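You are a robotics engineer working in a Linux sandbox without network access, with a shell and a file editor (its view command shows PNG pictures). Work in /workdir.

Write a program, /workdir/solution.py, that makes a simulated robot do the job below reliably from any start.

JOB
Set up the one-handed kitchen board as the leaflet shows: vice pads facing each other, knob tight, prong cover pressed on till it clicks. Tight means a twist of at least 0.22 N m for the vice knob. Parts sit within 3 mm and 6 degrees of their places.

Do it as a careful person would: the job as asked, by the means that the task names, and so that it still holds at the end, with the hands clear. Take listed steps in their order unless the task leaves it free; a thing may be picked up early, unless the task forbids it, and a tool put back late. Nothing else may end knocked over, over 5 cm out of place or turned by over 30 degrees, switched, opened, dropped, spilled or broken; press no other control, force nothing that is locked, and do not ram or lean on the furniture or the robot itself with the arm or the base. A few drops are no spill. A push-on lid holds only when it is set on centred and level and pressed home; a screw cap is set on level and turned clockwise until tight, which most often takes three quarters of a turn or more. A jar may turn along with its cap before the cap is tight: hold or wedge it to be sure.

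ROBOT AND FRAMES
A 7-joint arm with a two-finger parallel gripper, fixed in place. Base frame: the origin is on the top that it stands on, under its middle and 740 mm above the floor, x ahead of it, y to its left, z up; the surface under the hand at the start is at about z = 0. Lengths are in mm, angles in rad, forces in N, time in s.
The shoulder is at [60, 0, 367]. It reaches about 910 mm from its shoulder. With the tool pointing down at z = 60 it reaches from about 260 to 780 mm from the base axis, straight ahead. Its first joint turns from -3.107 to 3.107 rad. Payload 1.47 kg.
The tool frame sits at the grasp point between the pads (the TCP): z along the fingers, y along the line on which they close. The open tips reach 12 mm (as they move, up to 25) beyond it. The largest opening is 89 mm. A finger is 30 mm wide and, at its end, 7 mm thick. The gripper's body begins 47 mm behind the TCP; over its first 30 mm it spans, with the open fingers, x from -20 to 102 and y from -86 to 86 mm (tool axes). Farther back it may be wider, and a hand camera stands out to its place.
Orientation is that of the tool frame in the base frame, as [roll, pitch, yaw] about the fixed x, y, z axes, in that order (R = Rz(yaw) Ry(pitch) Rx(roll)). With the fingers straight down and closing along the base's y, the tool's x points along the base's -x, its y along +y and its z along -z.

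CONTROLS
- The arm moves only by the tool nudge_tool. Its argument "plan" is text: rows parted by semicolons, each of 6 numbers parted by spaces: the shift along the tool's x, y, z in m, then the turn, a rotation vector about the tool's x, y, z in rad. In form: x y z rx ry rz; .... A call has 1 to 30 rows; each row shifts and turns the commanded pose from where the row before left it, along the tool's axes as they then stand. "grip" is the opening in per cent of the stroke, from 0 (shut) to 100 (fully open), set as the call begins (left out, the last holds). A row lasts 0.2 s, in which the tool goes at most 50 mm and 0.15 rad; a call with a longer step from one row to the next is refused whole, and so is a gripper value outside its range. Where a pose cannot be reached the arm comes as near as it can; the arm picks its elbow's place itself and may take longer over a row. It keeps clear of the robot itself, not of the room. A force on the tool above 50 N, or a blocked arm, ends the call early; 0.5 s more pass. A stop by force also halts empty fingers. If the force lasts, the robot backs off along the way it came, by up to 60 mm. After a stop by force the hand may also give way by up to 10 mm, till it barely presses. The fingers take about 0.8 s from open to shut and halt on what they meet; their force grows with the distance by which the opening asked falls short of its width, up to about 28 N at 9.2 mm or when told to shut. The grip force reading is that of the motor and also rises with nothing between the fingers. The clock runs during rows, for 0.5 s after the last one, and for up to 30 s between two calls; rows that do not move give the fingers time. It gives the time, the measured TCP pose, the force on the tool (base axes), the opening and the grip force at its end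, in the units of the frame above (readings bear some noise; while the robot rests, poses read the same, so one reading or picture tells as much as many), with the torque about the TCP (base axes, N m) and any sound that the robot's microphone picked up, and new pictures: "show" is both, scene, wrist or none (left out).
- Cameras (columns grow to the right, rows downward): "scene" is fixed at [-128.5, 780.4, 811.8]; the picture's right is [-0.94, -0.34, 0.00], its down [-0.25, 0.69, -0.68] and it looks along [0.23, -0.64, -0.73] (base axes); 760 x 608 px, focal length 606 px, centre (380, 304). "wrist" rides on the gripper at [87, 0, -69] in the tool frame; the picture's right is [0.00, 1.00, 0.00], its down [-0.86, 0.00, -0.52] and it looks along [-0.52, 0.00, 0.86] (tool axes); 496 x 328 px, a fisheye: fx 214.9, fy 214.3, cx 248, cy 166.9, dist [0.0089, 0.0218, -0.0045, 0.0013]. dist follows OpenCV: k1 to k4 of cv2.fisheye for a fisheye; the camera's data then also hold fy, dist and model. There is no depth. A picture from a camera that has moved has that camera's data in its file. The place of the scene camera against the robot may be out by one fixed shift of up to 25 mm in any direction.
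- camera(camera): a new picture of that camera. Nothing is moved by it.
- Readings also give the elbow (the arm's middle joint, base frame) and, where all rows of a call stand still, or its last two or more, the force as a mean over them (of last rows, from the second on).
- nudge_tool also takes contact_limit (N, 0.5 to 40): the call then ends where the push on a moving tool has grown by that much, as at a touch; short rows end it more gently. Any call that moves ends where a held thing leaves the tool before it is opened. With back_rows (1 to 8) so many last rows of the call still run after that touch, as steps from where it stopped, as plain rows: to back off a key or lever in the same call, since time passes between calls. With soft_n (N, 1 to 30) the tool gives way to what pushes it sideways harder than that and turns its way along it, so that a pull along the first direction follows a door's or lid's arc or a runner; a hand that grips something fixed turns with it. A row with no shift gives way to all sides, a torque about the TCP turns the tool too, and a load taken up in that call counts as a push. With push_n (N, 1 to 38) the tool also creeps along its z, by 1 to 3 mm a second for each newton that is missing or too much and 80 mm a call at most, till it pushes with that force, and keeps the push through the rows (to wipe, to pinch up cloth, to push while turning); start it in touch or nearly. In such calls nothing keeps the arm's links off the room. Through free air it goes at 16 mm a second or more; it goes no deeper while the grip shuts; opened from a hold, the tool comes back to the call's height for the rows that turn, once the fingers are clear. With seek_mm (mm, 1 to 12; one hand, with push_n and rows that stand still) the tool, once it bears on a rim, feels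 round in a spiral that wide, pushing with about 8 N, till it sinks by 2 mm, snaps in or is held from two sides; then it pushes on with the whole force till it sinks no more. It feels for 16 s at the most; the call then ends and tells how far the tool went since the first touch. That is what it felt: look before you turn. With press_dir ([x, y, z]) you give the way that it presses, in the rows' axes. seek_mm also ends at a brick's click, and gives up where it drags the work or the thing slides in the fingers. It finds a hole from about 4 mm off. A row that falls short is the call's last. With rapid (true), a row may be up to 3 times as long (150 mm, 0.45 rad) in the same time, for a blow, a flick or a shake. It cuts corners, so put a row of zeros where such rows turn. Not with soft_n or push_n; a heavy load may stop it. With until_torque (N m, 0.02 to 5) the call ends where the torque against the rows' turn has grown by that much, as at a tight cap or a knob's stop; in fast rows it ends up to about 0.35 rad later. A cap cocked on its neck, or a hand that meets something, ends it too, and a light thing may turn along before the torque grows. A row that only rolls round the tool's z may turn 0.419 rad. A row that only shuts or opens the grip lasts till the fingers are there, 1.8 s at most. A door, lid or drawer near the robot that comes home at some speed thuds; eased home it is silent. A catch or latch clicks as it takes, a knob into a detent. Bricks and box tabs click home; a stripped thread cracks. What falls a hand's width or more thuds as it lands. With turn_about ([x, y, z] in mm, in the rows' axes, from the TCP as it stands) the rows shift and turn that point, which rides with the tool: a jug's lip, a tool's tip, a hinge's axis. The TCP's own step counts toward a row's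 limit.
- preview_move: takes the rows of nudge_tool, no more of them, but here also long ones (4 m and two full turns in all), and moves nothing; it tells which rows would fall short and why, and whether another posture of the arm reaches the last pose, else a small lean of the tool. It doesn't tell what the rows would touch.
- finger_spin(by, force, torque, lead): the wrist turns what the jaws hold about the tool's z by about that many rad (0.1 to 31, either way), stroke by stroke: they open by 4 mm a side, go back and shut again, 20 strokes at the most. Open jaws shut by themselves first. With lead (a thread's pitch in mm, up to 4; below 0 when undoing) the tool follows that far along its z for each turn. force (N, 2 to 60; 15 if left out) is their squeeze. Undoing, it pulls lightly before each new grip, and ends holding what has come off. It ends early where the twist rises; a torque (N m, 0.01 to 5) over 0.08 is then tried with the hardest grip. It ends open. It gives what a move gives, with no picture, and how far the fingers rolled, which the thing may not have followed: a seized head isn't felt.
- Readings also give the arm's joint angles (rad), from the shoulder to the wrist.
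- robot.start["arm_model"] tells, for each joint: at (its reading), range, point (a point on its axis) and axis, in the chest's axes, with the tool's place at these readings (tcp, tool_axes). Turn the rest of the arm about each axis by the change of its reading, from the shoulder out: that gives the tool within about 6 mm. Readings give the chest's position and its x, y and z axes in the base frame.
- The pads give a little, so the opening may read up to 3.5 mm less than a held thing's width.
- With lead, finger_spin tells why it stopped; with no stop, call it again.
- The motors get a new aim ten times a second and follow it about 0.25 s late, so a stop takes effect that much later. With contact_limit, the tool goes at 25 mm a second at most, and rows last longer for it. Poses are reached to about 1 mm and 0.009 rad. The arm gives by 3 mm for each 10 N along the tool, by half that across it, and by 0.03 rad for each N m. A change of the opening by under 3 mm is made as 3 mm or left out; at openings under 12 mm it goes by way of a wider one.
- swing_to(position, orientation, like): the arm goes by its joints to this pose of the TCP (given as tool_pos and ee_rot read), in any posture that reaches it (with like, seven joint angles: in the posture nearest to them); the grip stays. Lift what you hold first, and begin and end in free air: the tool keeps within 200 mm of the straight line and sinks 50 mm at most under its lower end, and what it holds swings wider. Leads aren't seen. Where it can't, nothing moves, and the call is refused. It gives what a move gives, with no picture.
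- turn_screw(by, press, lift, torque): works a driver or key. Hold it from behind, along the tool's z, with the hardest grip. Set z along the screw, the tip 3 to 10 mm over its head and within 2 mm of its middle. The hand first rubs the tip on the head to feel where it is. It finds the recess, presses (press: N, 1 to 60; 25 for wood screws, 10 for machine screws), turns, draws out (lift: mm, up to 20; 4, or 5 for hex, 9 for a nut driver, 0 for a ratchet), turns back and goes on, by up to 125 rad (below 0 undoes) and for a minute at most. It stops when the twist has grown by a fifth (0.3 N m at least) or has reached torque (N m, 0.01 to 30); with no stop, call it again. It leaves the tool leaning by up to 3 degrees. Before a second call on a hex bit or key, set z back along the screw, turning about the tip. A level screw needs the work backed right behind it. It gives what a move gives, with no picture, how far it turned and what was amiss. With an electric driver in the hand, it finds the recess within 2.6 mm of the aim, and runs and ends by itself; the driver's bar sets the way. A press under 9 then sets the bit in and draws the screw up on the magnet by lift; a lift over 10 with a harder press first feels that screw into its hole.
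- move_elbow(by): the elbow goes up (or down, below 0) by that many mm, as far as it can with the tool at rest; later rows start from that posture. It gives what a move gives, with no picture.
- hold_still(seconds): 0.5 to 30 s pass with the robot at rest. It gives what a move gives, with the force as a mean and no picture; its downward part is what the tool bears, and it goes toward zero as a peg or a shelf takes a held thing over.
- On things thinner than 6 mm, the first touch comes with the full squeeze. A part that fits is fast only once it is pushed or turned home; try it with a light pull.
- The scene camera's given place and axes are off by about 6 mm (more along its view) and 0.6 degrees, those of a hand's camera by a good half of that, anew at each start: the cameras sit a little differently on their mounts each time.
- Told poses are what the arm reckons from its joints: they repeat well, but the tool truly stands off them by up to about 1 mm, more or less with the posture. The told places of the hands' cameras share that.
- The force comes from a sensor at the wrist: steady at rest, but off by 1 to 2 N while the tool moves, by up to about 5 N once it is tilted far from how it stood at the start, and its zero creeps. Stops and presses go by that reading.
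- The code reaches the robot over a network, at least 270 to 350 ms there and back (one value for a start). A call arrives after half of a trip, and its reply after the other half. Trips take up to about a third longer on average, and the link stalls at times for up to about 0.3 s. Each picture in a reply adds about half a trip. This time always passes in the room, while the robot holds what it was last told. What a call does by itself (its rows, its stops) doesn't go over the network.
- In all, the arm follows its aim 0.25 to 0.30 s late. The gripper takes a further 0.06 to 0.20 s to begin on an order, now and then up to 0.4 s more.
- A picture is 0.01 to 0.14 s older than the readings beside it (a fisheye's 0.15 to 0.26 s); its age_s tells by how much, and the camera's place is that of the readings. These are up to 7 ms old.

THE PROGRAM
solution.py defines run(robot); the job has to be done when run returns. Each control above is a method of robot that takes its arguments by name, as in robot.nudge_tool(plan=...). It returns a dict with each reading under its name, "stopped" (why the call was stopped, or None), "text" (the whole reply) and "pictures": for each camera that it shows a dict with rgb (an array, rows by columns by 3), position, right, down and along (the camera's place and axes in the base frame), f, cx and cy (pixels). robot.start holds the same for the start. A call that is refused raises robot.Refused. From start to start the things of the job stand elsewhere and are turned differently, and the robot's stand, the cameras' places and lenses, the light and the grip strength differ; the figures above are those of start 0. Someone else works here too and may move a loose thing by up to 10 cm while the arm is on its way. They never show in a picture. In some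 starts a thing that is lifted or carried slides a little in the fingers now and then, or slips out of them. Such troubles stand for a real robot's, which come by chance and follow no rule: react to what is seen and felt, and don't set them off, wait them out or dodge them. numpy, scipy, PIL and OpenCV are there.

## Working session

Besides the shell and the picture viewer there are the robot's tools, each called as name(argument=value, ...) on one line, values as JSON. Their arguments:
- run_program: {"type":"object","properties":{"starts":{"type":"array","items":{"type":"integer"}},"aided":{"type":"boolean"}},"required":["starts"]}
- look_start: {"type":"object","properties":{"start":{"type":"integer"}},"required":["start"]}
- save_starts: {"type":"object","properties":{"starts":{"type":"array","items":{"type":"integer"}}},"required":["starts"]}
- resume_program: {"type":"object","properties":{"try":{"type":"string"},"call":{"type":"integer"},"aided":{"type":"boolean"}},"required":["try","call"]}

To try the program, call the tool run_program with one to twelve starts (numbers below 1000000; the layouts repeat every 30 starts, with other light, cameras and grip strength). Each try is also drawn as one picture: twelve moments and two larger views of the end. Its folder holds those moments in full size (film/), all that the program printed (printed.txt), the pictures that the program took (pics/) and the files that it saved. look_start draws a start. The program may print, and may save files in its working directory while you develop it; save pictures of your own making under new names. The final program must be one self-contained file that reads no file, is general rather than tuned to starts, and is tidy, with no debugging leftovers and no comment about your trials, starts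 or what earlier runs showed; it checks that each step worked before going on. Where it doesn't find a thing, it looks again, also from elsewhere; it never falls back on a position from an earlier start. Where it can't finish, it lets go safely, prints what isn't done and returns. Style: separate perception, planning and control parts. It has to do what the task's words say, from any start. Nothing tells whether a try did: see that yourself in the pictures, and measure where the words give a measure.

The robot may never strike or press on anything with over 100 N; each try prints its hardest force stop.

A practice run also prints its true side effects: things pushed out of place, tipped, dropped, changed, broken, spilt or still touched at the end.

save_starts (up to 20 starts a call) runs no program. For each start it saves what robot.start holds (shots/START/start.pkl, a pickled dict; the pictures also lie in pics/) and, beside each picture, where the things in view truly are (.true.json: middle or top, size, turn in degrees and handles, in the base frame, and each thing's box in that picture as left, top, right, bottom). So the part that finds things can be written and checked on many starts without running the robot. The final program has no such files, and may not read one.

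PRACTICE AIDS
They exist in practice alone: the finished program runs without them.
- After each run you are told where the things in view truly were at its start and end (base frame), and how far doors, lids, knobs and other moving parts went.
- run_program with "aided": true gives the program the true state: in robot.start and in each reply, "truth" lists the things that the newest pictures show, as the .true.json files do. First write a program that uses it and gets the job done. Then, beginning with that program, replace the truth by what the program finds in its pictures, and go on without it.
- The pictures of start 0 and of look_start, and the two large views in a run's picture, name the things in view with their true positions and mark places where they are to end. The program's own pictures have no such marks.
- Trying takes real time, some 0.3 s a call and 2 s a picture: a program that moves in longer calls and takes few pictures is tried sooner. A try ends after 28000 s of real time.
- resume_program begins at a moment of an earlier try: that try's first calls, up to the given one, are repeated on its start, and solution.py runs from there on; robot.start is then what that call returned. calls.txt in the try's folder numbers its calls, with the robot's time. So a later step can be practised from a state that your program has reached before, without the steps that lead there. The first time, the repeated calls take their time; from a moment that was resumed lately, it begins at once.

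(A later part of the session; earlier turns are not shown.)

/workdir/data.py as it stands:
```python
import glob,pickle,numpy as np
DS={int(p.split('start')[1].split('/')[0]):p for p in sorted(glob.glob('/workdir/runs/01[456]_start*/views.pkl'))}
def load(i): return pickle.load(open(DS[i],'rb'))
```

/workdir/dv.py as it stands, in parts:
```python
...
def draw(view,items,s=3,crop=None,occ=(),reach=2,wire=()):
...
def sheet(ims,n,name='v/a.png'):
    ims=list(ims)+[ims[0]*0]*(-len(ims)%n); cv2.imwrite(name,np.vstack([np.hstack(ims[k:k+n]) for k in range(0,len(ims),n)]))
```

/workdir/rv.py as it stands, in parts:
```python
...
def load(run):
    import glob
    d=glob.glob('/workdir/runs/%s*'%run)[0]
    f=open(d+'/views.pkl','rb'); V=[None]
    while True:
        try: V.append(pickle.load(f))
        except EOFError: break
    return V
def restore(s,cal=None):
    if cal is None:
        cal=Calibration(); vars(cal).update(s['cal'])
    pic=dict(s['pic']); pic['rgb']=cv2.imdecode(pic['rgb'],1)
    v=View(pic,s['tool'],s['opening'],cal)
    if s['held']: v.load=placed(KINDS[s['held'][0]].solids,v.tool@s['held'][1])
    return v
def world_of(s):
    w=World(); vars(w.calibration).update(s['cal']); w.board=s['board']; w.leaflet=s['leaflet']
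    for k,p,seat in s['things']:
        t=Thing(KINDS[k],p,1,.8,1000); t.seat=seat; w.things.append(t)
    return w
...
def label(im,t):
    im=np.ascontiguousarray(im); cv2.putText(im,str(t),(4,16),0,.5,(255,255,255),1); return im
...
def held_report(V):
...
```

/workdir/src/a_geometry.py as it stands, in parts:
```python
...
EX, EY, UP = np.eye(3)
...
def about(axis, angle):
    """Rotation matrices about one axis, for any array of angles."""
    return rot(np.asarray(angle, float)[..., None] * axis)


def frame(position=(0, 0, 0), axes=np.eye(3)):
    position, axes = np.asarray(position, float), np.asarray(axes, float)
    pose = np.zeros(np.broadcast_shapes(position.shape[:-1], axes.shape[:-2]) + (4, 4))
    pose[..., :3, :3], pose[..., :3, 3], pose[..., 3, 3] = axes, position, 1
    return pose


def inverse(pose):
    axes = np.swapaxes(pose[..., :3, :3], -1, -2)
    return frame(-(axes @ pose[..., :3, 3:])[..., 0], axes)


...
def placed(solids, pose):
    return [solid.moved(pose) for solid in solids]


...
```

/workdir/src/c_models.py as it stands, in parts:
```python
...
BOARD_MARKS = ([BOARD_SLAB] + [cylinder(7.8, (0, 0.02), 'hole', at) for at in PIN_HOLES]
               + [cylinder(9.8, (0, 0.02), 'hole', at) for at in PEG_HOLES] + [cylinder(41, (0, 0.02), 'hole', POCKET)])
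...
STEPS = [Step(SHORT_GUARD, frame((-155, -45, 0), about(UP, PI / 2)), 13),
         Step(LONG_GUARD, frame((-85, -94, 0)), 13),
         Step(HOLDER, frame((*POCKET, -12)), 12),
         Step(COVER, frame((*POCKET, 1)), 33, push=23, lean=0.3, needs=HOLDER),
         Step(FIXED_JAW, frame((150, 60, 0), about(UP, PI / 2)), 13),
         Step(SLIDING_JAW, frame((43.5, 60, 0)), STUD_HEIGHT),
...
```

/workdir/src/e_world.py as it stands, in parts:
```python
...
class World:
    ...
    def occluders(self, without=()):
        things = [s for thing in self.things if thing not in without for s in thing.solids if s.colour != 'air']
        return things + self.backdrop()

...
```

run_program(starts=[7,3], aided=true)

```text
start 7: the program ran to its end; ended at 1624 s after 926 calls; force stops 0; side effects: none; picture: runs/021_start7/film.png
truly, at the start (base frame, mm): long bread guard middle [136.0, 461.0, 17.0], turned -71.0 degrees; short bread guard middle [50.0, 293.0, 17.0], turned 45.0 degrees; prong holder middle [184.0, 575.0, 23.0], turned 80.0 degrees; fixed vice jaw middle [431.0, 369.0, 10.0], turned -33.0 degrees; sliding vice jaw middle [437.0, -272.0, 17.0], turned -65.0 degrees; jar peg middle [237.0, -395.0, 27.0], turned -103.0 degrees; jar peg middle [324.0, -396.0, 27.0], turned 4.0 degrees; jar peg middle [141.0, -239.0, 27.0], turned -24.0 degrees; prong cover middle [367.0, 459.0, 19.0], turned -82.0 degrees; vice knob middle [302.0, -212.0, 14.0], turned -34.0 degrees; leaflet middle [532.0, 37.0, 133.0], turned -92.0 degrees; parts block middle [265.0, 340.0, 10.0], turned -90.0 degrees; one-handed kitchen board middle [290.0, 40.0, 26.0], turned -90.0 degrees
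truly, at the end (base frame, mm): long bread guard middle [136.0, 461.0, 17.0], turned -71.0 degrees; short bread guard middle [245.0, 195.0, 32.0], turned 0.0 degrees; fixed vice jaw middle [349.0, -109.0, 39.0], turned 179.0 degrees; sliding vice jaw middle [349.0, -4.0, 45.0], turned -90.0 degrees; jar peg middle [202.0, -7.0, 41.0], turned -27.0 degrees; jar peg middle [282.0, -8.0, 41.0], turned 64.0 degrees; jar peg middle [241.0, -76.0, 41.0], turned 21.0 degrees; prong cover middle [345.0, 135.0, 48.0], turned 135.0 degrees; vice knob middle [349.0, 19.0, 53.0], turned -156.0 degrees; one-handed kitchen board middle [289.0, 40.0, 26.0], turned -90.0 degrees; parts block middle [215.0, -245.0, 10.0], turned -90.0 degrees; leaflet middle [532.0, 37.0, 133.0], turned -92.0 degrees
Not done: long bread guard.

start 3: the program ran to its end; ended at 1254 s after 613 calls; force stops 0; side effects: none; picture: runs/021_start3/film.png
truly, at the start (base frame, mm): long bread guard middle [86.0, 563.0, 17.0], turned -45.0 degrees; short bread guard middle [38.0, 358.0, 17.0], turned -167.0 degrees; prong holder middle [223.0, 666.0, 23.0], turned -167.0 degrees; fixed vice jaw middle [435.0, 461.0, 10.0], turned 146.0 degrees; sliding vice jaw middle [459.0, -111.0, 17.0], turned -58.0 degrees; jar peg middle [369.0, -23.0, 27.0], turned 115.0 degrees; jar peg middle [144.0, -263.0, 27.0], turned -106.0 degrees; jar peg middle [320.0, -66.0, 27.0], turned 80.0 degrees; prong cover middle [293.0, 615.0, 19.0], turned -162.0 degrees; vice knob middle [276.0, -261.0, 14.0], turned -155.0 degrees; leaflet middle [569.0, 190.0, 133.0], turned -90.0 degrees; one-handed kitchen board middle [290.0, 190.0, 26.0], turned -90.0 degrees
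truly, at the end (base frame, mm): long bread guard middle [196.0, 275.0, 32.0], turned -90.0 degrees; short bread guard middle [246.0, 345.0, 32.0], turned 180.0 degrees; fixed vice jaw middle [349.0, 40.0, 39.0], turned 179.0 degrees; sliding vice jaw middle [349.0, 146.0, 45.0], turned -90.0 degrees; jar peg middle [242.0, 73.0, 41.0], turned 145.0 degrees; jar peg middle [203.0, 142.0, 41.0], turned -2.0 degrees; jar peg middle [283.0, 143.0, 41.0], turned 125.0 degrees; prong cover middle [346.0, 284.0, 48.0], turned -12.0 degrees; vice knob middle [350.0, 169.0, 53.0], turned -36.0 degrees; one-handed kitchen board middle [290.0, 189.0, 26.0], turned -90.0 degrees; parts block middle [215.0, -95.0, 10.0], turned -90.0 degrees; leaflet middle [569.0, 190.0, 133.0], turned -90.0 degrees
The board is set up.
```

```bash
cd /workdir; cut -c1-330 runs/021_start7/log0.txt | grep -v 'board [01]\.[0-9]* [0-9]* [01]' | awk 'NR>13' | awk '/BARRED/{n++; if(n>4) next} {print}' | head -n 130
```

```text
  50   109  20 ==== step short bread guard
  59   124  23 admit short bread guard [ 49.8 292.4  20.7] [-0. -0.  1.] q1.00 a0.90 p6496
  59   124  23 plan True c1.6 w12 [ 55 297  44] tilt0 [252 195  59] tilt0
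  64   137  24    pre-grasp q0.97 a0.98 [-0.047  0.295 -0.062 -0.     0.     0.002]
  70   148  24    gripped 11.9 28.2 [ 0.337 -0.296 -0.582 -0.002 -0.002 -0.003] [ 0.26  0.07 -0.18]
  73   154  25    in hand a0.97 [-0.221  0.187  2.524  0.    -0.023  0.001]
  75   157  26    in hand a0.97 
  81   167  27    in hand a0.95 
  85   171  27    lined up [ 0.465  0.569 15.914 -0.001  0.009 -0.006]
  86   174  27    cut: stopped in row 7: the force on the tool changed by as much as was asked; the commanded pose now lies on the row's line, as far along as the tool got ["stopped in row 7: the force on the tool changed by as much as was asked; the commanded pose now lies on the row's line, as far along as the tool got"] [252.
  86   174  27    touch [-0.135  0.469 14.714 -0.005  0.005 -0.002] [-0.2  0.   0.3] False
  90   179  28    in hand a1.00 
  93   186  29    in hand a0.98 
  97   190  29    lined up [ 0.404  0.037 16.293 -0.003 -0.004 -0.002]
  98   196  29    cut: stopped in row 23: the force on the tool changed by as much as was asked; the commanded pose now lies on the row's line, as far along as the tool got ["stopped in row 23: the force on the tool changed by as much as was asked; the commanded pose now lies on the row's line, as far along as the tool got"] [25
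  98   196  29    touch [ 0.504  0.337  0.693  0.     0.006 -0.002] [ 0.1 -0.8  2.3] False
 104   205  31 inspect short bread guard q0.93 a0.83 [-0.572  0.24   0.116 -0.019 -0.     0.001]
 104   205  31 ==== step long bread guard
 114   224  34 admit long bread guard [136.3 461.1  21.4] [ 0. -0.  1.] q0.98 a0.85 p9045
 114   224  34 plan True c4.3 w12 [128 485  47] tilt15 [196 150  62] tilt15 BARRED [196. 150.  62.] would fall short: row 1 (row 1: the arm would meet the robot's body; short by 127.0 mm and 1.03 rad; no clear posture reaches the last pose from here; it does with the tool turned by [0.0, 0.506, -0.14] rad about the base axes)
 114   224  34 plan True c4.3 w12 [132 474  46] tilt15 [196 139  61] tilt15 BARRED [196. 139.  61.] would fall short: row 1 (row 1: the arm would meet the robot's body; short by 140.0 mm and 1.1 rad; no clear posture reaches the last pose from here; it does with the tool turned by [0.0, 0.506, -0.14] rad about the base axes)
 114   224  34 plan True c4.3 w12 [123 499  46] tilt15 [196 165  61] tilt15 BARRED [196. 165.  61.] would fall short: row 1 (row 1: the arm would meet the robot's body; short by 110.0 mm and 0.925 rad; no clear posture reaches the last pose from here; it does with the tool turned by [0.0, 0.506, -0.14] rad about the base axes)
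 114   224  34 plan True c4.4 w12 [134 467  46] tilt15 [196 132  61] tilt15 BARRED [196. 132.  61.] would fall short: row 1 (row 1: the arm would meet the robot's body; short by 148.0 mm and 1.134 rad; no clear posture reaches the last pose from here; it does with the tool turned by [0.0, 0.506, -0.14] rad about the base axes)
 114   224  34 SETBACK no way was found to take the long bread guard
 122   266  37 admit long bread guard [136.2 460.9  21.4] [0. 0. 1.] q0.98 a0.87 p9226
 122   266  37 SETBACK no way was found to take the long bread guard
 132   315  40 admit long bread guard [136.3 461.   21.4] [0. 0. 1.] q0.99 a0.92 p9166
 132   315  40 SETBACK no way was found to take the long bread guard
 140   364  43 admit long bread guard [136.3 461.   21.3] [ 0. -0.  1.] q0.98 a0.87 p9306
 140   364  43 SETBACK no way was found to take the long bread guard
 150   414  46 admit long bread guard [136.4 461.1  21.4] [-0.    0.01  1.  ] q0.99 a0.92 p9147
 150   414  46 SETBACK no way was found to take the long bread guard
 158   463  49 admit long bread guard [136.3 461.1  21.3] [-0.  0.  1.] q0.99 a0.87 p9276
 158   463  49 SETBACK no way was found to take the long bread guard
 168   514  52 admit long bread guard [136.4 461.   21.5] [-0. -0.  1.] q0.99 a0.92 p9168
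 168   514  52 SETBACK no way was found to take the long bread guard
 176   564  55 admit long bread guard [136.3 461.1  21.3] [-0.  0.  1.] q0.98 a0.86 p9213
 176   564  55 SETBACK no way was found to take the long bread guard
 186   616  58 admit long bread guard [136.4 461.1  21.3] [ 0. -0.  1.] q0.99 a0.92 p9246
 186   616  58 SETBACK no way was found to take the long bread guard
 186   616  58 ==== step prong holder
 195   667  61 admit prong holder [184.3 575.   13.6] [0. 0. 1.] q0.72 a0.84 p6289
 195   667  61 plan True c2.7 w40 [184 575  40] tilt0 [345 135  55] tilt0
 201   678  62    pre-grasp q0.70 a0.83 [-0.064 -0.063 -0.021  0.     0.    -0.   ]
 207   690  62    gripped 39.6 28.1 [-0.3    0.106  0.661  0.    -0.003  0.003] [ 0.47 -0.16  0.15]
 212   702  63    in hand a0.73 
 215   709  64    in hand a0.63 
 216   710  64    lined up [-0.108  0.16  15.19  -0.001 -0.    -0.001]
 217   715  64    cut: stopped in row 22: the force on the tool changed by as much as was asked; the commanded pose now lies on the row's line, as far along as the tool got ["stopped in row 22: the force on the tool changed by as much as was asked; the commanded pose now lies on the row's line, as far along as the tool got"] [34
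 217   715  64    touch [ 0.392  0.06   0.59   0.     0.002 -0.001] [-0.3 -0.2  1.1] False
 224   726  66 inspect prong holder q0.93 a0.48 [-0.411  0.535 -0.054 -0.006 -0.003 -0.   ]
 224   726  66 ==== step prong cover
 236   746  69 admit prong cover [366.9 459.4  18.3] [ 0. -0.  1.] q0.99 a0.89 p9537
 236   746  69 plan True c2.1 w48 [367 459  27] tilt0 [345 135  56] tilt0
 241   758  70    pre-grasp q1.00 a0.91 [-0.143 -0.088 -0.047 -0.     0.    -0.   ]
 247   770  70    gripped 0.0 22.7 [ 0.453 -0.603  0.125  0.004 -0.002 -0.006] [ 0.56 -0.42 -0.2 ]
 247   770  70 SETBACK the fingers did not close on the part
 257   788  73 admit prong cover [454.6 436.7  18.3] [ 0. -0.  1.] q1.00 a0.88 p8577
 266   807  76 admit prong cover [454.7 436.5  18.3] [ 0. -0.  1.] q1.00 a0.83 p9326
 266   807  76 plan True c2.1 w48 [455 436  27] tilt0 [345 135  56] tilt0
 271   823  77    pre-grasp q1.00 a0.87 [-0.085  0.037 -0.077 -0.    -0.    -0.   ]
 274   832  77    gripped 47.2 27.4 [-0.22   0.181  0.185 -0.002 -0.003  0.004] [ 0.43 -0.44 -0.24]
 278   841  78    in hand a0.61 
 285   850  79    in hand a0.64 
 289   854  79    lined up [ 0.334  0.463 35.154  0.    -0.001 -0.004]
 291   866  79    HEARD heard: snap stopped in row 20: the force on the tool changed by as much as was a
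 291   866  79    cut: stopped in row 20: the force on the tool changed by as much as was asked; the commanded pose now lies on the row's line, as far along as the tool got ["stopped in row 20: the force on the tool changed by as much as was asked; the commanded pose now lies on the row's line, as far along as the tool got"] [34
 291   866  79    touch [ 0.634  0.463  0.254  0.    -0.001 -0.004] [-0.4 -0.6  0.7] True
 297   876  81 inspect prong cover q1.00 a0.72 [-0.44   0.5   -0.183  0.005  0.004 -0.   ]
 297   876  81 ==== step fixed vice jaw
 306   894  84 admit fixed vice jaw [428.1 364.7   7.9] [ 0. -1. -0.] q0.94 a0.80 p11144
 306   894  84 plan True c3.5 w76 [418 349  26] tilt45 [ 350 -125   62] tilt45
 312   910  85    pre-grasp q1.00 a0.95 [ 0.546 -0.067 -0.012 -0.    -0.    -0.003]
 316   920  85    gripped 76.0 28.1 [-0.323 -0.022 -0.007 -0.002 -0.002 -0.005] [-0.18 -1.65 -1.13]
 326   937  86    in hand a0.88 
 334   949  87    in hand a0.90 
 343   965  90 SETBACK the board is not in sight
 346   974  91    in hand a0.98 
 352   988  91    cut: stopped in row 10: the force on the tool changed by as much as was asked; the commanded pose now lies on the row's line, as far along as the tool got ["stopped in row 10: the force on the tool changed by as much as was asked; the commanded pose now lies on the row's line, as far along as the tool got"] [  
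 352   988  91    touch [ 0.485 -0.218  0.042  0.001 -0.004  0.003] [0.1 0.2 1.5] False
 364  1008  94 admit fixed vice jaw [  71.7 -427.7    7.6] [ 0. -1.  0.] q0.95 a0.86 p11342
 364  1008  94 plan True c3.4 w76 [  82 -432   26] tilt30 [ 350 -125   54] tilt60
 369  1021  95    pre-grasp q0.89 a0.35 [-0.28   0.345 -0.019  0.    -0.     0.002]
 375  1033  95    gripped 76.0 27.4 [ 0.159 -0.406  0.01   0.009  0.002 -0.001] [ 0.42 -0.85 -0.1 ]
 380  1043  96    in hand a0.55 
 386  1053  97    in hand a0.47 
 388  1055  97    lined up [ 0.16   0.091 16.195 -0.001 -0.     0.   ]
 389  1060  97    cut: stopped in row 22: the force on the tool changed by as much as was asked; the commanded pose now lies on the row's line, as far along as the tool got ["stopped in row 22: the force on the tool changed by as much as was asked; the commanded pose now lies on the row's line, as far along as the tool got"] [ 3
 389  1060  97    touch [ 0.36  -0.509  0.695  0.006  0.004  0.004] [0.2 0.4 1.2] False
 396  1071  99 inspect fixed vice jaw q0.93 a0.59 [ 0.283 -0.246  0.365 -0.012  0.004 -0.006]
 396  1071  99 ==== step sliding vice jaw
 408  1089 102 admit sliding vice jaw [ 445.3 -289.8   11.7] [ 0. -0.  1.] q0.97 a0.85 p19039
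 408  1089 102 plan True c1.7 w34 [ 442 -283   27] tilt0 [350 -16  55] tilt0
 414  1108 103    pre-grasp q0.80 a0.56 [-0.057  0.028  0.018  0.    -0.    -0.   ]
 417  1118 103    gripped 33.8 27.9 [-0.385  0.101  0.112  0.002  0.002  0.001] [ 0.41 -0.29 -0.01]
 422  1126 104    in hand a0.61 
 428  1135 105    in hand a0.60 
 432  1139 105    lined up [-0.239 -0.02  26.105 -0.003 -0.004  0.002]
 434  1148 105    cut: stopped in row 5: the force on the tool changed by as much as was asked; the commanded pose now lies on the row's line, as far along as the tool got ["stopped in row 5: the force on the tool changed by as much as was asked; the commanded pose now lies on the row's line, as far along as the tool got"] [350.
 434  1148 105    touch [ 0.461 -0.52  -0.095  0.     0.003  0.   ] [-0.3 -0.2  1. ] False
 440  1157 107 inspect sliding vice jaw q0.90 a0.70 [ 0.459  0.08  -0.172  0.003  0.001  0.003]
 440  1157 107 ==== step vice knob
 450  1174 110 admit vice knob [ 302.5 -211.8   18.2] [ 0. -0.  1.] q0.93 a0.62 p4501
 450  1174 110 plan True c2.0 w35 [ 302 -212   37] tilt0 [350  20  77] tilt0
 454  1185 111    pre-grasp q0.90 a0.67 [-0.131  0.012 -0.028 -0.    -0.    -0.   ]
 460  1196 111    gripped 36.0 28.1 [-0.552  0.364  0.58   0.006 -0.004  0.005] [ 0.31 -0.26  0.26]
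 465  1208 112    in hand a0.64 
 471  1216 113    in hand a0.67 
 475  1220 113    lined up [-0.216 -0.518 14.973  0.002  0.001 -0.004]
 476  1223 113    cut: stopped in row 9: the force on the tool changed by as much as was asked; the commanded pose now lies on the row's line, as far along as the tool got ["stopped in row 9: the force on the tool changed by as much as was asked; the commanded pose now lies on the row's line, as far along as the tool got"] [349.
 476  1223 113    touch [-0.516 -0.118  7.473 -0.001  0.    -0.004] [-0.4  0.4  0.8] False
 476  1223 113    rolls -0.30000000000000004 4.800000000000001 [-0.047  0.082  0.096  2.882 -0.089  0.173 -2.217]
 478  1235 113    stroke 4.5 0.02 [ 1.   1.3 -9.3] [-0.1 -0.5 -0.4] 7.1
 487  1258 113    stroke 9.4 0.04 [-0.2 -2.7 -0.2] [-0.5 -1.4 -2. ] 5.5
 495  1279 113    stroke 14.1 0.02 [ 2.7 -3.  -0.3] [ 0.1  0.1 -2.6] 4.9
 504  1301 113    stroke 18.8 0.01 [ 2.9 -2.  -3. ] [-1.1 -0.7 -3.1] 4.4
 513  1324 113    stroke 23.4 0.02 [ 0.9 -1.2 -2.7] [ 0.  -0.1 -3.9] 3.6
 522  1346 113    stroke 28.0 0.01 [ 1.2 -1.8 -2.5] [-0.1  0.7 -4.4] 3.1
 531  1367 113    stroke 32.6 0.06 [ 3.3 -1.4 -1. ] [-0.3  0.1 -5.9] 1.6
 539  1384 113    cut: stopped in row 26: the torque grew by the amount asked; the commanded pose is now the measured one ['stopped in row 26: the torque grew by the amount asked; the commanded pose is now the measured one'] [349.   19.3  78. ] [-0.5 -1.1  0. ]
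 539  1384 113    stroke 34.8 -0.26 [-0.5 -1.1  0. ] [-0.8 -0.3 -7. ] 0.5
 544  1391 115 inspect vice knob q0.82 a0.62 [ 0.081  0.237 -0.052  0.018 -0.008  0.   ]
 544  1391 115 ==== step jar peg
 553  1409 118 admit jar peg [ 236.5 -395.3   31.1] [-0. -0.  1.] q0.99 a0.84 p3299
 553  1409 118 plan True c2.1 w22 [ 237 -396   47] tilt30 [203  -7  61] tilt30
 558  1422 119    pre-grasp q1.00 a0.83 [-0.114 -0.058 -0.022  0.     0.     0.   ]
 564  1433 119    gripped 20.2 28.0 [-0.456  0.135  0.515 -0.004  0.002 -0.004] [ 0.41 -1.45 -1.19]
 568  1441 120    in hand a0.63 
 574  1451 121    in hand a0.60 
 578  1456 121    lined up [-0.064 -0.242 17.138  0.006  0.002 -0.004]
```

View /workdir/runs/021_start3/film.png

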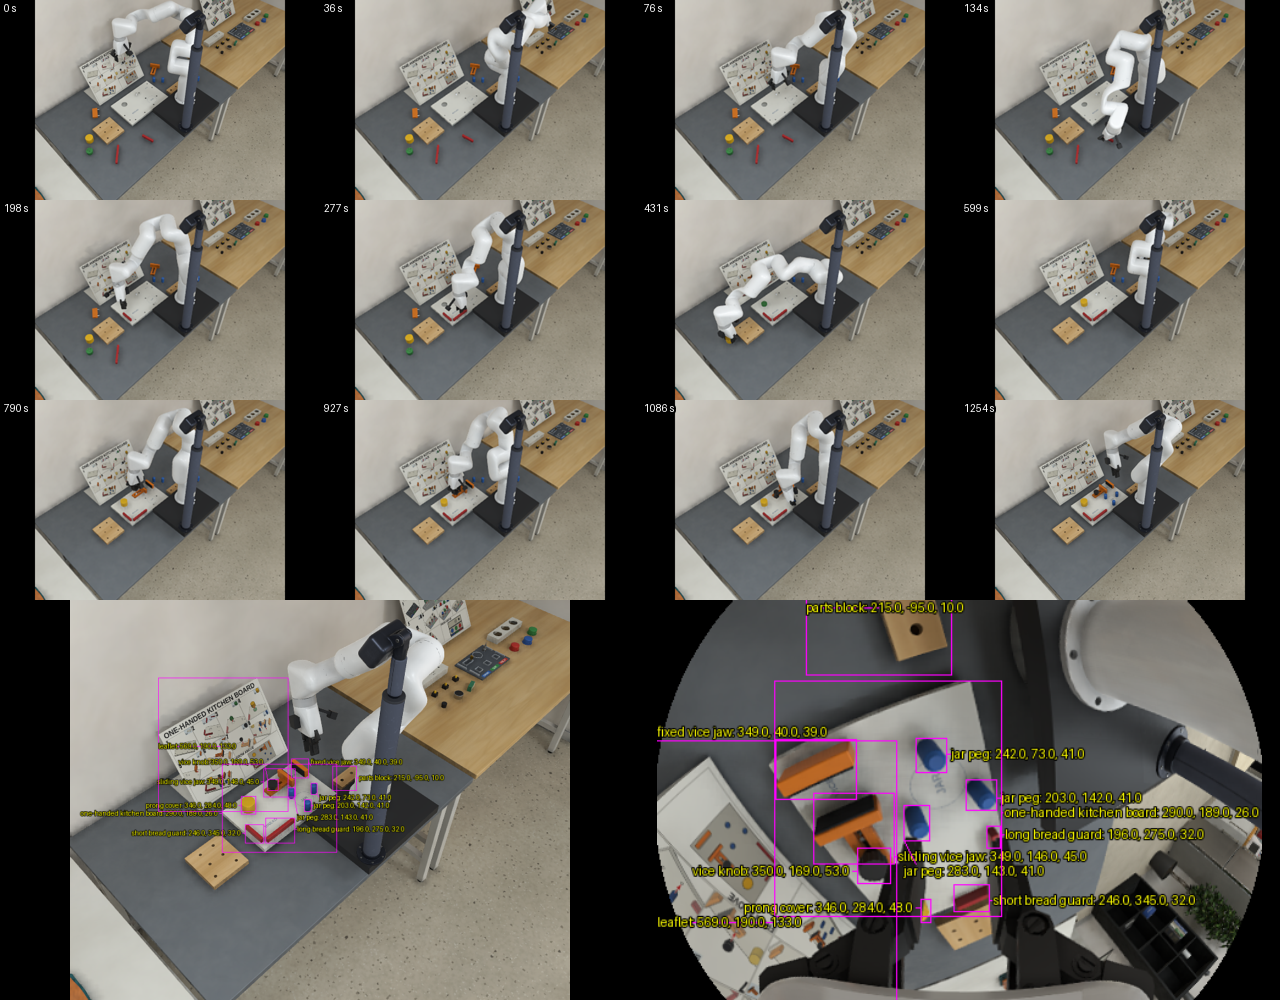

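```bash
cd /workdir; grep BARRED runs/021_start7/log0.txt | sed 's/would fall short: row 1 (row 1: the arm would meet the robot.s body;//; s/no clear posture reaches the last pose from here; it does with the tool//' | cut -c20-190 | awk 'NR%3==0'; grep -v 'board [01]\.[0-9]* [0-9]* [01]' runs/021_start7/log0.txt | grep -v cut: | tail -n 62 | cut -c1-200 | grep -v 'pre-grasp\|gripped\|lined'; grep -n ' 33[0-9] .*board\| 34[0-9] .*board' runs/021_start7/log0.txt
```

```text
 True c4.3 w12 [123 499  46] tilt15 [196 165  61] tilt15 BARRED [196. 165.  61.]  short by 110.0 mm and 0.925 rad;  turned by [0.0, 0.506, -0.14] rad about the base axes)
 True c4.5 w12 [128 486  49] tilt15 [196 151  64] tilt15 BARRED [196. 151.  64.]  short by 125.0 mm and 1.012 rad;  turned by [0.0, 0.506, -0.14] rad about the base axes)
 True c4.6 w12 [128 484  43] tilt15 [196 149  58] tilt15 BARRED [196. 149.  58.]  short by 64.0 mm and 0.384 rad;  turned by [0.0, 0.506, -0.14] rad about the base axes)
 True c4.7 w12 [134 468  48] tilt30 [196 132  63] tilt30 BARRED [196. 132.  63.]  short by 81.0 mm and 0.454 rad;  turned by [0.0, 0.454, -0.262] rad about the base axes)
 True c4.7 w12 [127 486  51] tilt15 [196 152  66] tilt15 BARRED [196. 152.  66.]  short by 64.0 mm and 0.384 rad;  turned by [0.0, 0.506, -0.14] rad about the base axes)
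 True c4.8 w12 [123 500  51] tilt15 [196 166  66] tilt15 BARRED [196. 166.  66.]  short by 107.0 mm and 1.134 rad;  turned by [0.0, 0.506, -0.14] rad about the base axes)
 True c4.8 w12 [136 461  49] tilt15 [196 125  64] tilt15 BARRED [196. 125.  64.]  short by 153.0 mm and 1.396 rad;  turned by [0.0, 0.506, -0.14] rad about the base axes)
 True c4.8 w12 [132 474  46] tilt15 [196 139  61] tilt15 BARRED [196. 139.  61.]  short by 96.0 mm and 0.209 rad;  turned by [-0.367, 0.349, -0.087] rad about the base axe
 True c4.9 w12 [123 499  49] tilt15 [196 165  64] tilt15 BARRED [196. 165.  64.]  short by 80.0 mm and 0.384 rad;  turned by [0.0, 0.244, -0.07] rad about the base axes)
 True c4.9 w12 [134 466  43] tilt15 [196 131  58] tilt15 BARRED [196. 131.  58.]  short by 80.0 mm and 0.454 rad;  turned by [0.0, 0.244, -0.07] rad about the base axes)
 True c5.0 w12 [128 485  50] tilt30 [196 150  65] tilt30 BARRED [196. 150.  65.]  short by 124.0 mm and 1.239 rad;  turned by [0.0, 0.227, -0.14] rad about the base axes)
 True c5.0 w12 [132 475  49] tilt15 [196 139  64] tilt15 BARRED [196. 139.  64.]  short by 94.0 mm and 0.209 rad;  turned by [0.0, 0.244, -0.07] rad about the base axes)
 True c5.0 w12 [132 474  45] tilt30 [196 138  68] tilt30 BARRED [196. 138.  68.]  short by 136.0 mm and 1.309 rad;  turned by [0.0, 0.227, -0.14] rad about the base axes)
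 True c5.2 w12 [124 495  48] tilt30 [196 161  63] tilt30 BARRED [196. 161.  63.]  short by 57.0 mm and 0.349 rad;  turned by [0.0, 0.454, -0.262] rad about the base axes)
 True c5.2 w12 [123 500  51] tilt15 [196 166  66] tilt15 BARRED [196. 166.  66.]  short by 81.0 mm and 0.401 rad;  turned by [0.0, 0.506, -0.14] rad about the base axes)
 True c5.2 w12 [134 468  49] tilt15 [196 132  64] tilt15 BARRED [196. 132.  64.]  short by 120.0 mm and 0.541 rad;  turned by [0.0, 0.506, -0.14] rad about the base axes)
 True c5.2 w12 [137 458  53] tilt30 [196 122  68] tilt30 BARRED [196. 122.  68.]  short by 153.0 mm and 1.379 rad;  turned by [0.0, 0.227, -0.14] rad about the base axes)
 True c5.3 w12 [137 460  43] tilt15 [196 123  58] tilt15 BARRED [196. 123.  58.]  short by 156.0 mm and 1.414 rad;  turned by [0.0, 0.244, -0.07] rad about the base axes)
 True c5.3 w12 [131 476  48] tilt30 [196 140  71] tilt30 BARRED [196. 140.  71.]  short by 74.0 mm and 0.436 rad;  turned by [0.0, 0.454, -0.262] rad about the base axes)
 True c5.3 w12 [140 450  46] tilt15 [196 113  62] tilt15 BARRED [196. 113.  62.]  short by 97.0 mm and 0.524 rad;  turned by [0.0, 0.506, -0.14] rad about the base axes)
 True c5.4 w12 [125 494  45] tilt30 [196 159  68] tilt30 BARRED [196. 159.  68.]  short by 58.0 mm and 0.367 rad;  turned by [0.0, 0.454, -0.262] rad about the base axes)
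 True c5.5 w12 [128 485  47] tilt15 [196 150  70] tilt15 BARRED [196. 150.  70.]  short by 125.0 mm and 1.239 rad;  turned by [0.0, 0.506, -0.14] rad about the base axes)
 True c5.5 w12 [119 510  48] tilt30 [196 177  63] tilt30 BARRED [196. 177.  63.]  short by 93.0 mm and 1.012 rad;  turned by [0.0, 0.454, -0.262] rad about the base axes)
 True c5.5 w12 [138 456  48] tilt30 [196 120  71] tilt30 BARRED [196. 120.  71.]  short by 152.0 mm and 1.379 rad;  turned by [0.0, 0.454, -0.262] rad about the base axes)
 389  1060  97    touch [ 0.36  -0.509  0.695  0.006  0.004  0.004] [0.2 0.4 1.2] False
 396  1071  99 inspect fixed vice jaw q0.93 a0.59 [ 0.283 -0.246  0.365 -0.012  0.004 -0.006]
 396  1071  99 ==== step sliding vice jaw
 408  1089 102 admit sliding vice jaw [ 445.3 -289.8   11.7] [ 0. -0.  1.] q0.97 a0.85 p19039
 408  1089 102 plan True c1.7 w34 [ 442 -283   27] tilt0 [350 -16  55] tilt0
 422  1126 104    in hand a0.61 
 428  1135 105    in hand a0.60 
 434  1148 105    touch [ 0.461 -0.52  -0.095  0.     0.003  0.   ] [-0.3 -0.2  1. ] False
 440  1157 107 inspect sliding vice jaw q0.90 a0.70 [ 0.459  0.08  -0.172  0.003  0.001  0.003]
 440  1157 107 ==== step vice knob
 450  1174 110 admit vice knob [ 302.5 -211.8   18.2] [ 0. -0.  1.] q0.93 a0.62 p4501
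 450  1174 110 plan True c2.0 w35 [ 302 -212   37] tilt0 [350  20  77] tilt0
 465  1208 112    in hand a0.64 
 471  1216 113    in hand a0.67 
 476  1223 113    touch [-0.516 -0.118  7.473 -0.001  0.    -0.004] [-0.4  0.4  0.8] False
 476  1223 113    rolls -0.30000000000000004 4.800000000000001 [-0.047  0.082  0.096  2.882 -0.089  0.173 -2.217]
 478  1235 113    stroke 4.5 0.02 [ 1.   1.3 -9.3] [-0.1 -0.5 -0.4] 7.1
 487  1258 113    stroke 9.4 0.04 [-0.2 -2.7 -0.2] [-0.5 -1.4 -2. ] 5.5
 495  1279 113    stroke 14.1 0.02 [ 2.7 -3.  -0.3] [ 0.1  0.1 -2.6] 4.9
 504  1301 113    stroke 18.8 0.01 [ 2.9 -2.  -3. ] [-1.1 -0.7 -3.1] 4.4
 513  1324 113    stroke 23.4 0.02 [ 0.9 -1.2 -2.7] [ 0.  -0.1 -3.9] 3.6
 522  1346 113    stroke 28.0 0.01 [ 1.2 -1.8 -2.5] [-0.1  0.7 -4.4] 3.1
 531  1367 113    stroke 32.6 0.06 [ 3.3 -1.4 -1. ] [-0.3  0.1 -5.9] 1.6
 539  1384 113    stroke 34.8 -0.26 [-0.5 -1.1  0. ] [-0.8 -0.3 -7. ] 0.5
 544  1391 115 inspect vice knob q0.82 a0.62 [ 0.081  0.237 -0.052  0.018 -0.008  0.   ]
 544  1391 115 ==== step jar peg
 553  1409 118 admit jar peg [ 236.5 -395.3   31.1] [-0. -0.  1.] q0.99 a0.84 p3299
 553  1409 118 plan True c2.1 w22 [ 237 -396   47] tilt30 [203  -7  61] tilt30
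 568  1441 120    in hand a0.63 
 574  1451 121    in hand a0.60 
 579  1461 121    touch [-0.164 -0.342  0.538 -0.004 -0.001  0.008] [0.6 0.2 0.1] False
 585  1471 123 inspect jar peg q1.00 a0.74 [ 0.332 -0.588  0.24  -0.01   0.007  0.   ]
 585  1471 123 ==== step jar peg
 594  1488 126 admit jar peg [ 324.3 -396.6   31. ] [0. 0. 1.] q0.98 a0.84 p3270
 594  1488 126 plan True c1.3 w22 [ 326 -400   47] tilt15 [286  -7  60] tilt15
 607  1517 128    in hand a0.54 
 613  1527 129    in hand a0.48 
 618  1538 129    touch [ 0.392 -0.441  0.162  0.002 -0.001  0.001] [ 0.1 -0.3  1.4] False
 624  1547 131 inspect jar peg q0.78 a0.66 [ 0.194 -0.007  0.027  0.     0.003 -0.   ]
 624  1547 131 ==== step jar peg
 633  1564 134 admit jar peg [ 140.4 -239.    31.1] [-0.  0.  1.] q0.97 a0.84 p3159
 633  1564 134 plan True c1.7 w22 [ 142 -243   47] tilt15 [245 -78  60] tilt15
 646  1593 136    in hand a0.61 
 652  1602 137    in hand a0.52 
 657  1612 137    touch [-0.312  0.234  0.475  0.     0.003  0.   ] [ 0.7 -0.1  1.7] False
 663  1622 139 inspect jar peg q0.89 a0.70 [-0.029 -0.516  0.216 -0.007  0.002  0.   ]
 664  1624 139 END cpu 370 [289.416  39.681  27.587]
172: 334   949  87 board 0.69 100 0.66 [-0.223  0.031 -0.003 -0.    -0.    -0.001]
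173: 334   949  87 board 0.69 100 0.66 [-0.223  0.027 -0.002 -0.    -0.    -0.001]
174: 343   965  90 board 0.67 312 0.72 [-0.216 -0.269  0.184  0.    -0.     0.003]
175: 343   965  90 board 0.67 312 0.72 [-0.216 -0.269  0.184  0.    -0.     0.003]
176: 343   965  90 SETBACK the board is not in sight
```

```bash
cd /workdir; grep -v 'board [01]\.[0-9]* [0-9]* [01]' runs/021_start3/log0.txt | grep -v 'cut:\|pre-grasp\|gripped\|lined\|stroke\|in hand a0.[0-9]* $' | cut -c1-220 | awk 'NR>13'
```

```text
  53   121  20 ==== step short bread guard
  63   140  23 admit short bread guard [ 37.4 358.4  21.6] [0. 0. 1.] q0.99 a0.89 p5411
  63   140  23 plan True c1.0 w12 [ 37 358  41] tilt0 [245 345  56] tilt0
  83   188  26    touch [-0.029  0.387  0.276  0.     0.002  0.002] [ 0.  -0.3  1.2] False
  89   198  28 inspect short bread guard q0.96 a0.82 [ 0.01   0.35  -0.029 -0.011  0.002  0.002]
  89   198  28 ==== step long bread guard
  97   215  31 admit long bread guard [ 86.2 563.3  22. ] [-0. -0.  1.] q0.99 a0.88 p8499
  97   215  31 plan True c1.0 w12 [ 86 563  41] tilt0 [196 275  56] tilt0
 123   272  34    touch [ 0.002 -0.151 -0.259 -0.     0.003  0.005] [-0.2 -0.5  1.1] False
 128   281  36 inspect long bread guard q0.96 a0.79 [-0.326  0.004  0.097  0.005  0.002  0.004]
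 128   281  36 ==== step prong holder
 139   302  39 admit prong holder [222.8 666.3  14. ] [ 0. -0.  1.] q0.77 a0.86 p6454
 139   302  39 plan True c2.4 w40 [223 666  38] tilt0 [345 285  54] tilt0
 156   338  41    in hand a0.73 [-0.317  0.04   3.57   0.    -0.003  0.   ]
 169   364  43    touch [0.228 0.122 0.414 0.001 0.001 0.002] [-0.6 -0.2  1.4] False
 175   374  45 inspect prong holder q0.94 a0.49 [-0.491  0.095 -0.432  0.001  0.003  0.   ]
 175   374  45 ==== step prong cover
 186   394  48 admit prong cover [293.6 614.8  18.6] [ 0. -0.  1.] q1.00 a0.82 p9477
 186   394  48 plan True c2.1 w48 [294 615  27] tilt0 [345 285  57] tilt0
 215   463  51    HEARD heard: snap stopped in row 21: the force on the tool changed by as much as was a
 215   463  51    touch [ 0.63   0.967 -0.226 -0.002 -0.003  0.001] [0.3 0.  1.3] True
 220   472  53 inspect prong cover q1.00 a0.69 [-0.336  0.47  -0.078  0.003  0.001  0.   ]
 220   472  53 ==== step fixed vice jaw
 232   496  56 admit fixed vice jaw [437.8 464.9   8.4] [ 0. -1.  0.] q0.88 a0.78 p11218
 232   496  56 plan False c1.6 w76 [442 471  23] tilt0 [ 408 -285   22] tilt0
 255   555  58    touch [ 0.585  0.223  0.623 -0.001 -0.     0.   ] [ 0.1 -0.4  1. ] False
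 265   574  61 admit fixed vice jaw [ 410.9 -279.6    8.2] [-0. -1.  0.] q0.93 a0.88 p11466
 265   574  61 plan True c3.6 w76 [ 405 -295   25] tilt45 [350  26  61] tilt45
 290   633  64    touch [-0.033  0.251  0.233  0.001  0.001  0.   ] [0.5 0.7 1.6] False
 296   643  66 inspect fixed vice jaw q1.00 a0.77 [ 0.036 -0.224 -0.029 -0.005 -0.    -0.007]
 296   643  66 ==== step sliding vice jaw
 307   665  69 admit sliding vice jaw [ 469.3 -127.5   12.4] [ 0. -0.  1.] q0.92 a0.76 p19496
 307   665  69 plan True c1.6 w34 [ 466 -122   28] tilt0 [350 134  56] tilt0
 332   725  72    touch [ 0.244  0.35   0.373 -0.003  0.009 -0.001] [ 0.2 -0.1  0.3] False
 337   734  74 inspect sliding vice jaw q0.90 a0.67 [-0.964  0.13  -0.058  0.002  0.002 -0.002]
 337   734  74 ==== step vice knob
 347   758  77 admit vice knob [ 276.5 -261.2   18.5] [ 0. -0.  1.] q0.88 a0.68 p4627
 347   758  77 plan True c1.9 w35 [ 277 -261   38] tilt0 [349 170  78] tilt0
 359   790  79    in hand a0.69 [ 0.061  0.103  1.581  0.     0.007 -0.   ]
 362   797  80    in hand a0.62 [ 0.005  0.009  2.188 -0.     0.002  0.   ]
 375   818  82    touch [-0.264 -0.468  7.083  0.004 -0.001 -0.004] [-0.4  0.3  0.5] False
 375   818  82    rolls -2.9000000000000004 2.2 [ 0.297  0.164  0.204  2.723 -0.119  0.264  0.356]
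 453  1017  84 inspect vice knob q0.61 a0.61 [ 0.208  0.368 -0.533  0.004 -0.001 -0.   ]
 453  1017  84 ==== step jar peg
 462  1035  87 admit jar peg [ 144.3 -263.1   31.5] [ 0. -0.  1.] q0.99 a0.82 p3353
 462  1035  87 plan True c1.6 w22 [ 146 -267   47] tilt15 [206 146  61] tilt15
 485  1086  90    touch [-0.05   0.107  0.04  -0.002 -0.    -0.001] [0.3 0.  0.6] False
 490  1096  92 inspect jar peg q0.98 a0.74 [ 0.422 -0.392  0.362 -0.    -0.005 -0.   ]
 490  1096  92 ==== step jar peg
 499  1112  95 admit jar peg [319.6 -66.3  31.4] [-0. -0.  1.] q0.99 a0.84 p3422
 499  1112  95 plan True c1.3 w22 [324 -67  47] tilt15 [286 144  61] tilt15
 522  1164  98    touch [ 0.236  0.454  0.125 -0.002 -0.001 -0.002] [ 0.  -0.1  1. ] False
 527  1173 100 inspect jar peg q0.94 a0.68 [-0.22   0.364  0.127 -0.002 -0.004 -0.   ]
 527  1173 100 ==== step jar peg
 535  1189 103 admit jar peg [368.5 -23.1  31.4] [0. 0. 1.] q1.00 a0.88 p3050
 535  1189 103 plan True c1.7 w22 [373 -23  47] tilt15 [246  76  61] tilt15
 559  1240 106    touch [-0.359 -0.733  0.192 -0.004 -0.001 -0.   ] [-0.2 -0.1  1.7] False
 565  1251 108 inspect jar peg q0.92 a0.68 [ 0.569  0.123 -0.088 -0.008 -0.001  0.   ]
 566  1254 108 END cpu 105 [289.905 189.417  28.562]
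```

```bash
cd /workdir; cat > q.py <<'E'
from dv import *
import json
for n in range(30):
    fs=glob.glob('shots/%d/*.true.json'%n)+glob.glob('shots/%d/pics/*.true.json'%n)
    T={}
    for f in fs:
        d=json.load(open(f)); d=d if isinstance(d,list) else d.get('things',d)
        for t in d: T[t['name']]=t
    b=T.get('one-handed kitchen board'); l=T.get('leaflet')
    if not b: print(n,'no board'); continue
    c=b.get('centre') or b.get('middle'); B=frame((*c[:2],28),about(UP,np.radians(b['yaw'])))
    lg=(B@STEPS[1].seat)[:2,3]; pg=(B@STEPS[7].seat)[:2,3]
    gap=(inverse(B)@np.r_[l['centre'],1])[:2].round() if l else None
    print(n,c[:2],b['yaw'],'LG',lg.round(),'r',round(np.linalg.norm(lg-(60,0))),'peg',pg.round(),'r',round(np.linalg.norm(pg-(60,0))),'leaflet in board',gap)
E
python q.py
```

```text
0 [240.0, 40.0] -90.0 LG [146. 125.] r 152 peg [153.  -7.] r 93 leaflet in board [-52. 263.]
1 [240.0, 90.0] -90.0 LG [146. 175.] r 195 peg [153.  43.] r 103 leaflet in board [ 13. 244.]
2 [290.0, -310.0] -90.0 LG [ 196. -225.] r 263 peg [ 203. -357.] r 385 leaflet in board [-23. 252.]
3 [290.0, 190.0] -90.0 LG [196. 275.] r 307 peg [203. 143.] r 202 leaflet in board [  0. 279.]
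4 no board
5 [410.0, 0.0] -135.0 LG [404. 127.] r 366 peg [315.  28.] r 257 leaflet in board [  3. 246.]
6 no board
7 [290.0, 40.0] -90.0 LG [196. 125.] r 185 peg [203.  -7.] r 143 leaflet in board [  3. 242.]
8 [290.0, 40.0] -90.0 LG [196. 125.] r 185 peg [203.  -7.] r 143 leaflet in board [  0. 279.]
9 [240.0, 140.0] -90.0 LG [146. 225.] r 241 peg [153.  93.] r 132 leaflet in board [-18. 266.]
10 no board
11 [240.0, 40.0] -90.0 LG [146. 125.] r 152 peg [153.  -7.] r 93 leaflet in board [  0. 279.]
12 [339.0, -71.0] -135.0 LG [333.  56.] r 278 peg [244. -43.] r 189 leaflet in board [-119.  259.]
13 [290.0, 90.0] -90.0 LG [196. 175.] r 222 peg [203.  43.] r 150 leaflet in board [ 29. 275.]
14 [290.0, 90.0] -90.0 LG [196. 175.] r 222 peg [203.  43.] r 150 leaflet in board None
15 [290.0, 190.0] -90.0 LG [196. 275.] r 307 peg [203. 143.] r 202 leaflet in board [-25. 274.]
16 [240.0, 40.0] -90.0 LG [146. 125.] r 152 peg [153.  -7.] r 93 leaflet in board [-81. 240.]
17 [410.0, 71.0] -135.0 LG [404. 198.] r 396 peg [315.  99.] r 274 leaflet in board None
18 [269.0, -141.0] -135.0 LG [263. -14.] r 203 peg [ 174. -113.] r 161 leaflet in board [  1. 283.]
19 no board
20 [290.0, 90.0] -90.0 LG [196. 175.] r 222 peg [203.  43.] r 150 leaflet in board None
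21 [290.0, 190.0] -90.0 LG [196. 275.] r 307 peg [203. 143.] r 202 leaflet in board [  7. 271.]
22 [290.0, 90.0] -90.0 LG [196. 175.] r 222 peg [203.  43.] r 150 leaflet in board [-41. 250.]
23 [290.0, 90.0] -90.0 LG [196. 175.] r 222 peg [203.  43.] r 150 leaflet in board [  4. 263.]
24 [290.0, 90.0] -90.0 LG [196. 175.] r 222 peg [203.  43.] r 150 leaflet in board [  1. 252.]
25 [269.0, -141.0] -135.0 LG [263. -14.] r 203 peg [ 174. -113.] r 161 leaflet in board None
26 [290.0, 90.0] -90.0 LG [196. 175.] r 222 peg [203.  43.] r 150 leaflet in board [-47. 265.]
27 [240.0, 140.0] -90.0 LG [146. 225.] r 241 peg [153.  93.] r 132 leaflet in board None
28 no board
29 [198.0, -212.0] -135.0 LG [192. -85.] r 157 peg [ 103. -184.] r 189 leaflet in board [-47. 230.]
```

```bash
cd /workdir; cat > q.py <<'E'
from rv import *
V=load('021_start7')
ims=[]
for k in (86,87,88,89,90,96):
    v=restore(V[k]); s=V[k]; w=world_of(s)
    ims.append(label(draw(v,[placed(BOARD_MARKS,w.board)],1.5,None,occ=w.occluders()+v.load),k))
sheet(ims,2)
held_report(V[:32])
E
python q.py
```

```text
-- 25 short brea true in tool [ 6.1  0.3 30.3] est [ 7.   0.  26.9] tilt true 4 est 0.2 z 127
   26 short brea true in tool [ 6.7  0.4 30. ] est [ 6.8  0.2 29.4] tilt true 2 est 0.4 z 130
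   27 short brea true in tool [ 6.3  0.3 29.9] est [ 6.8  0.2 29.4] tilt true 2 est 0.3 z 78
   28 short brea true in tool [ 6.4  0.1 30.1] est [ 5.5  0.2 31.1] tilt true 2 est 0.1 z 132
   29 short brea true in tool [ 6.1  0.3 30.5] est [ 5.5  0.2 31.1] tilt true 2 est 0.4 z 79
```

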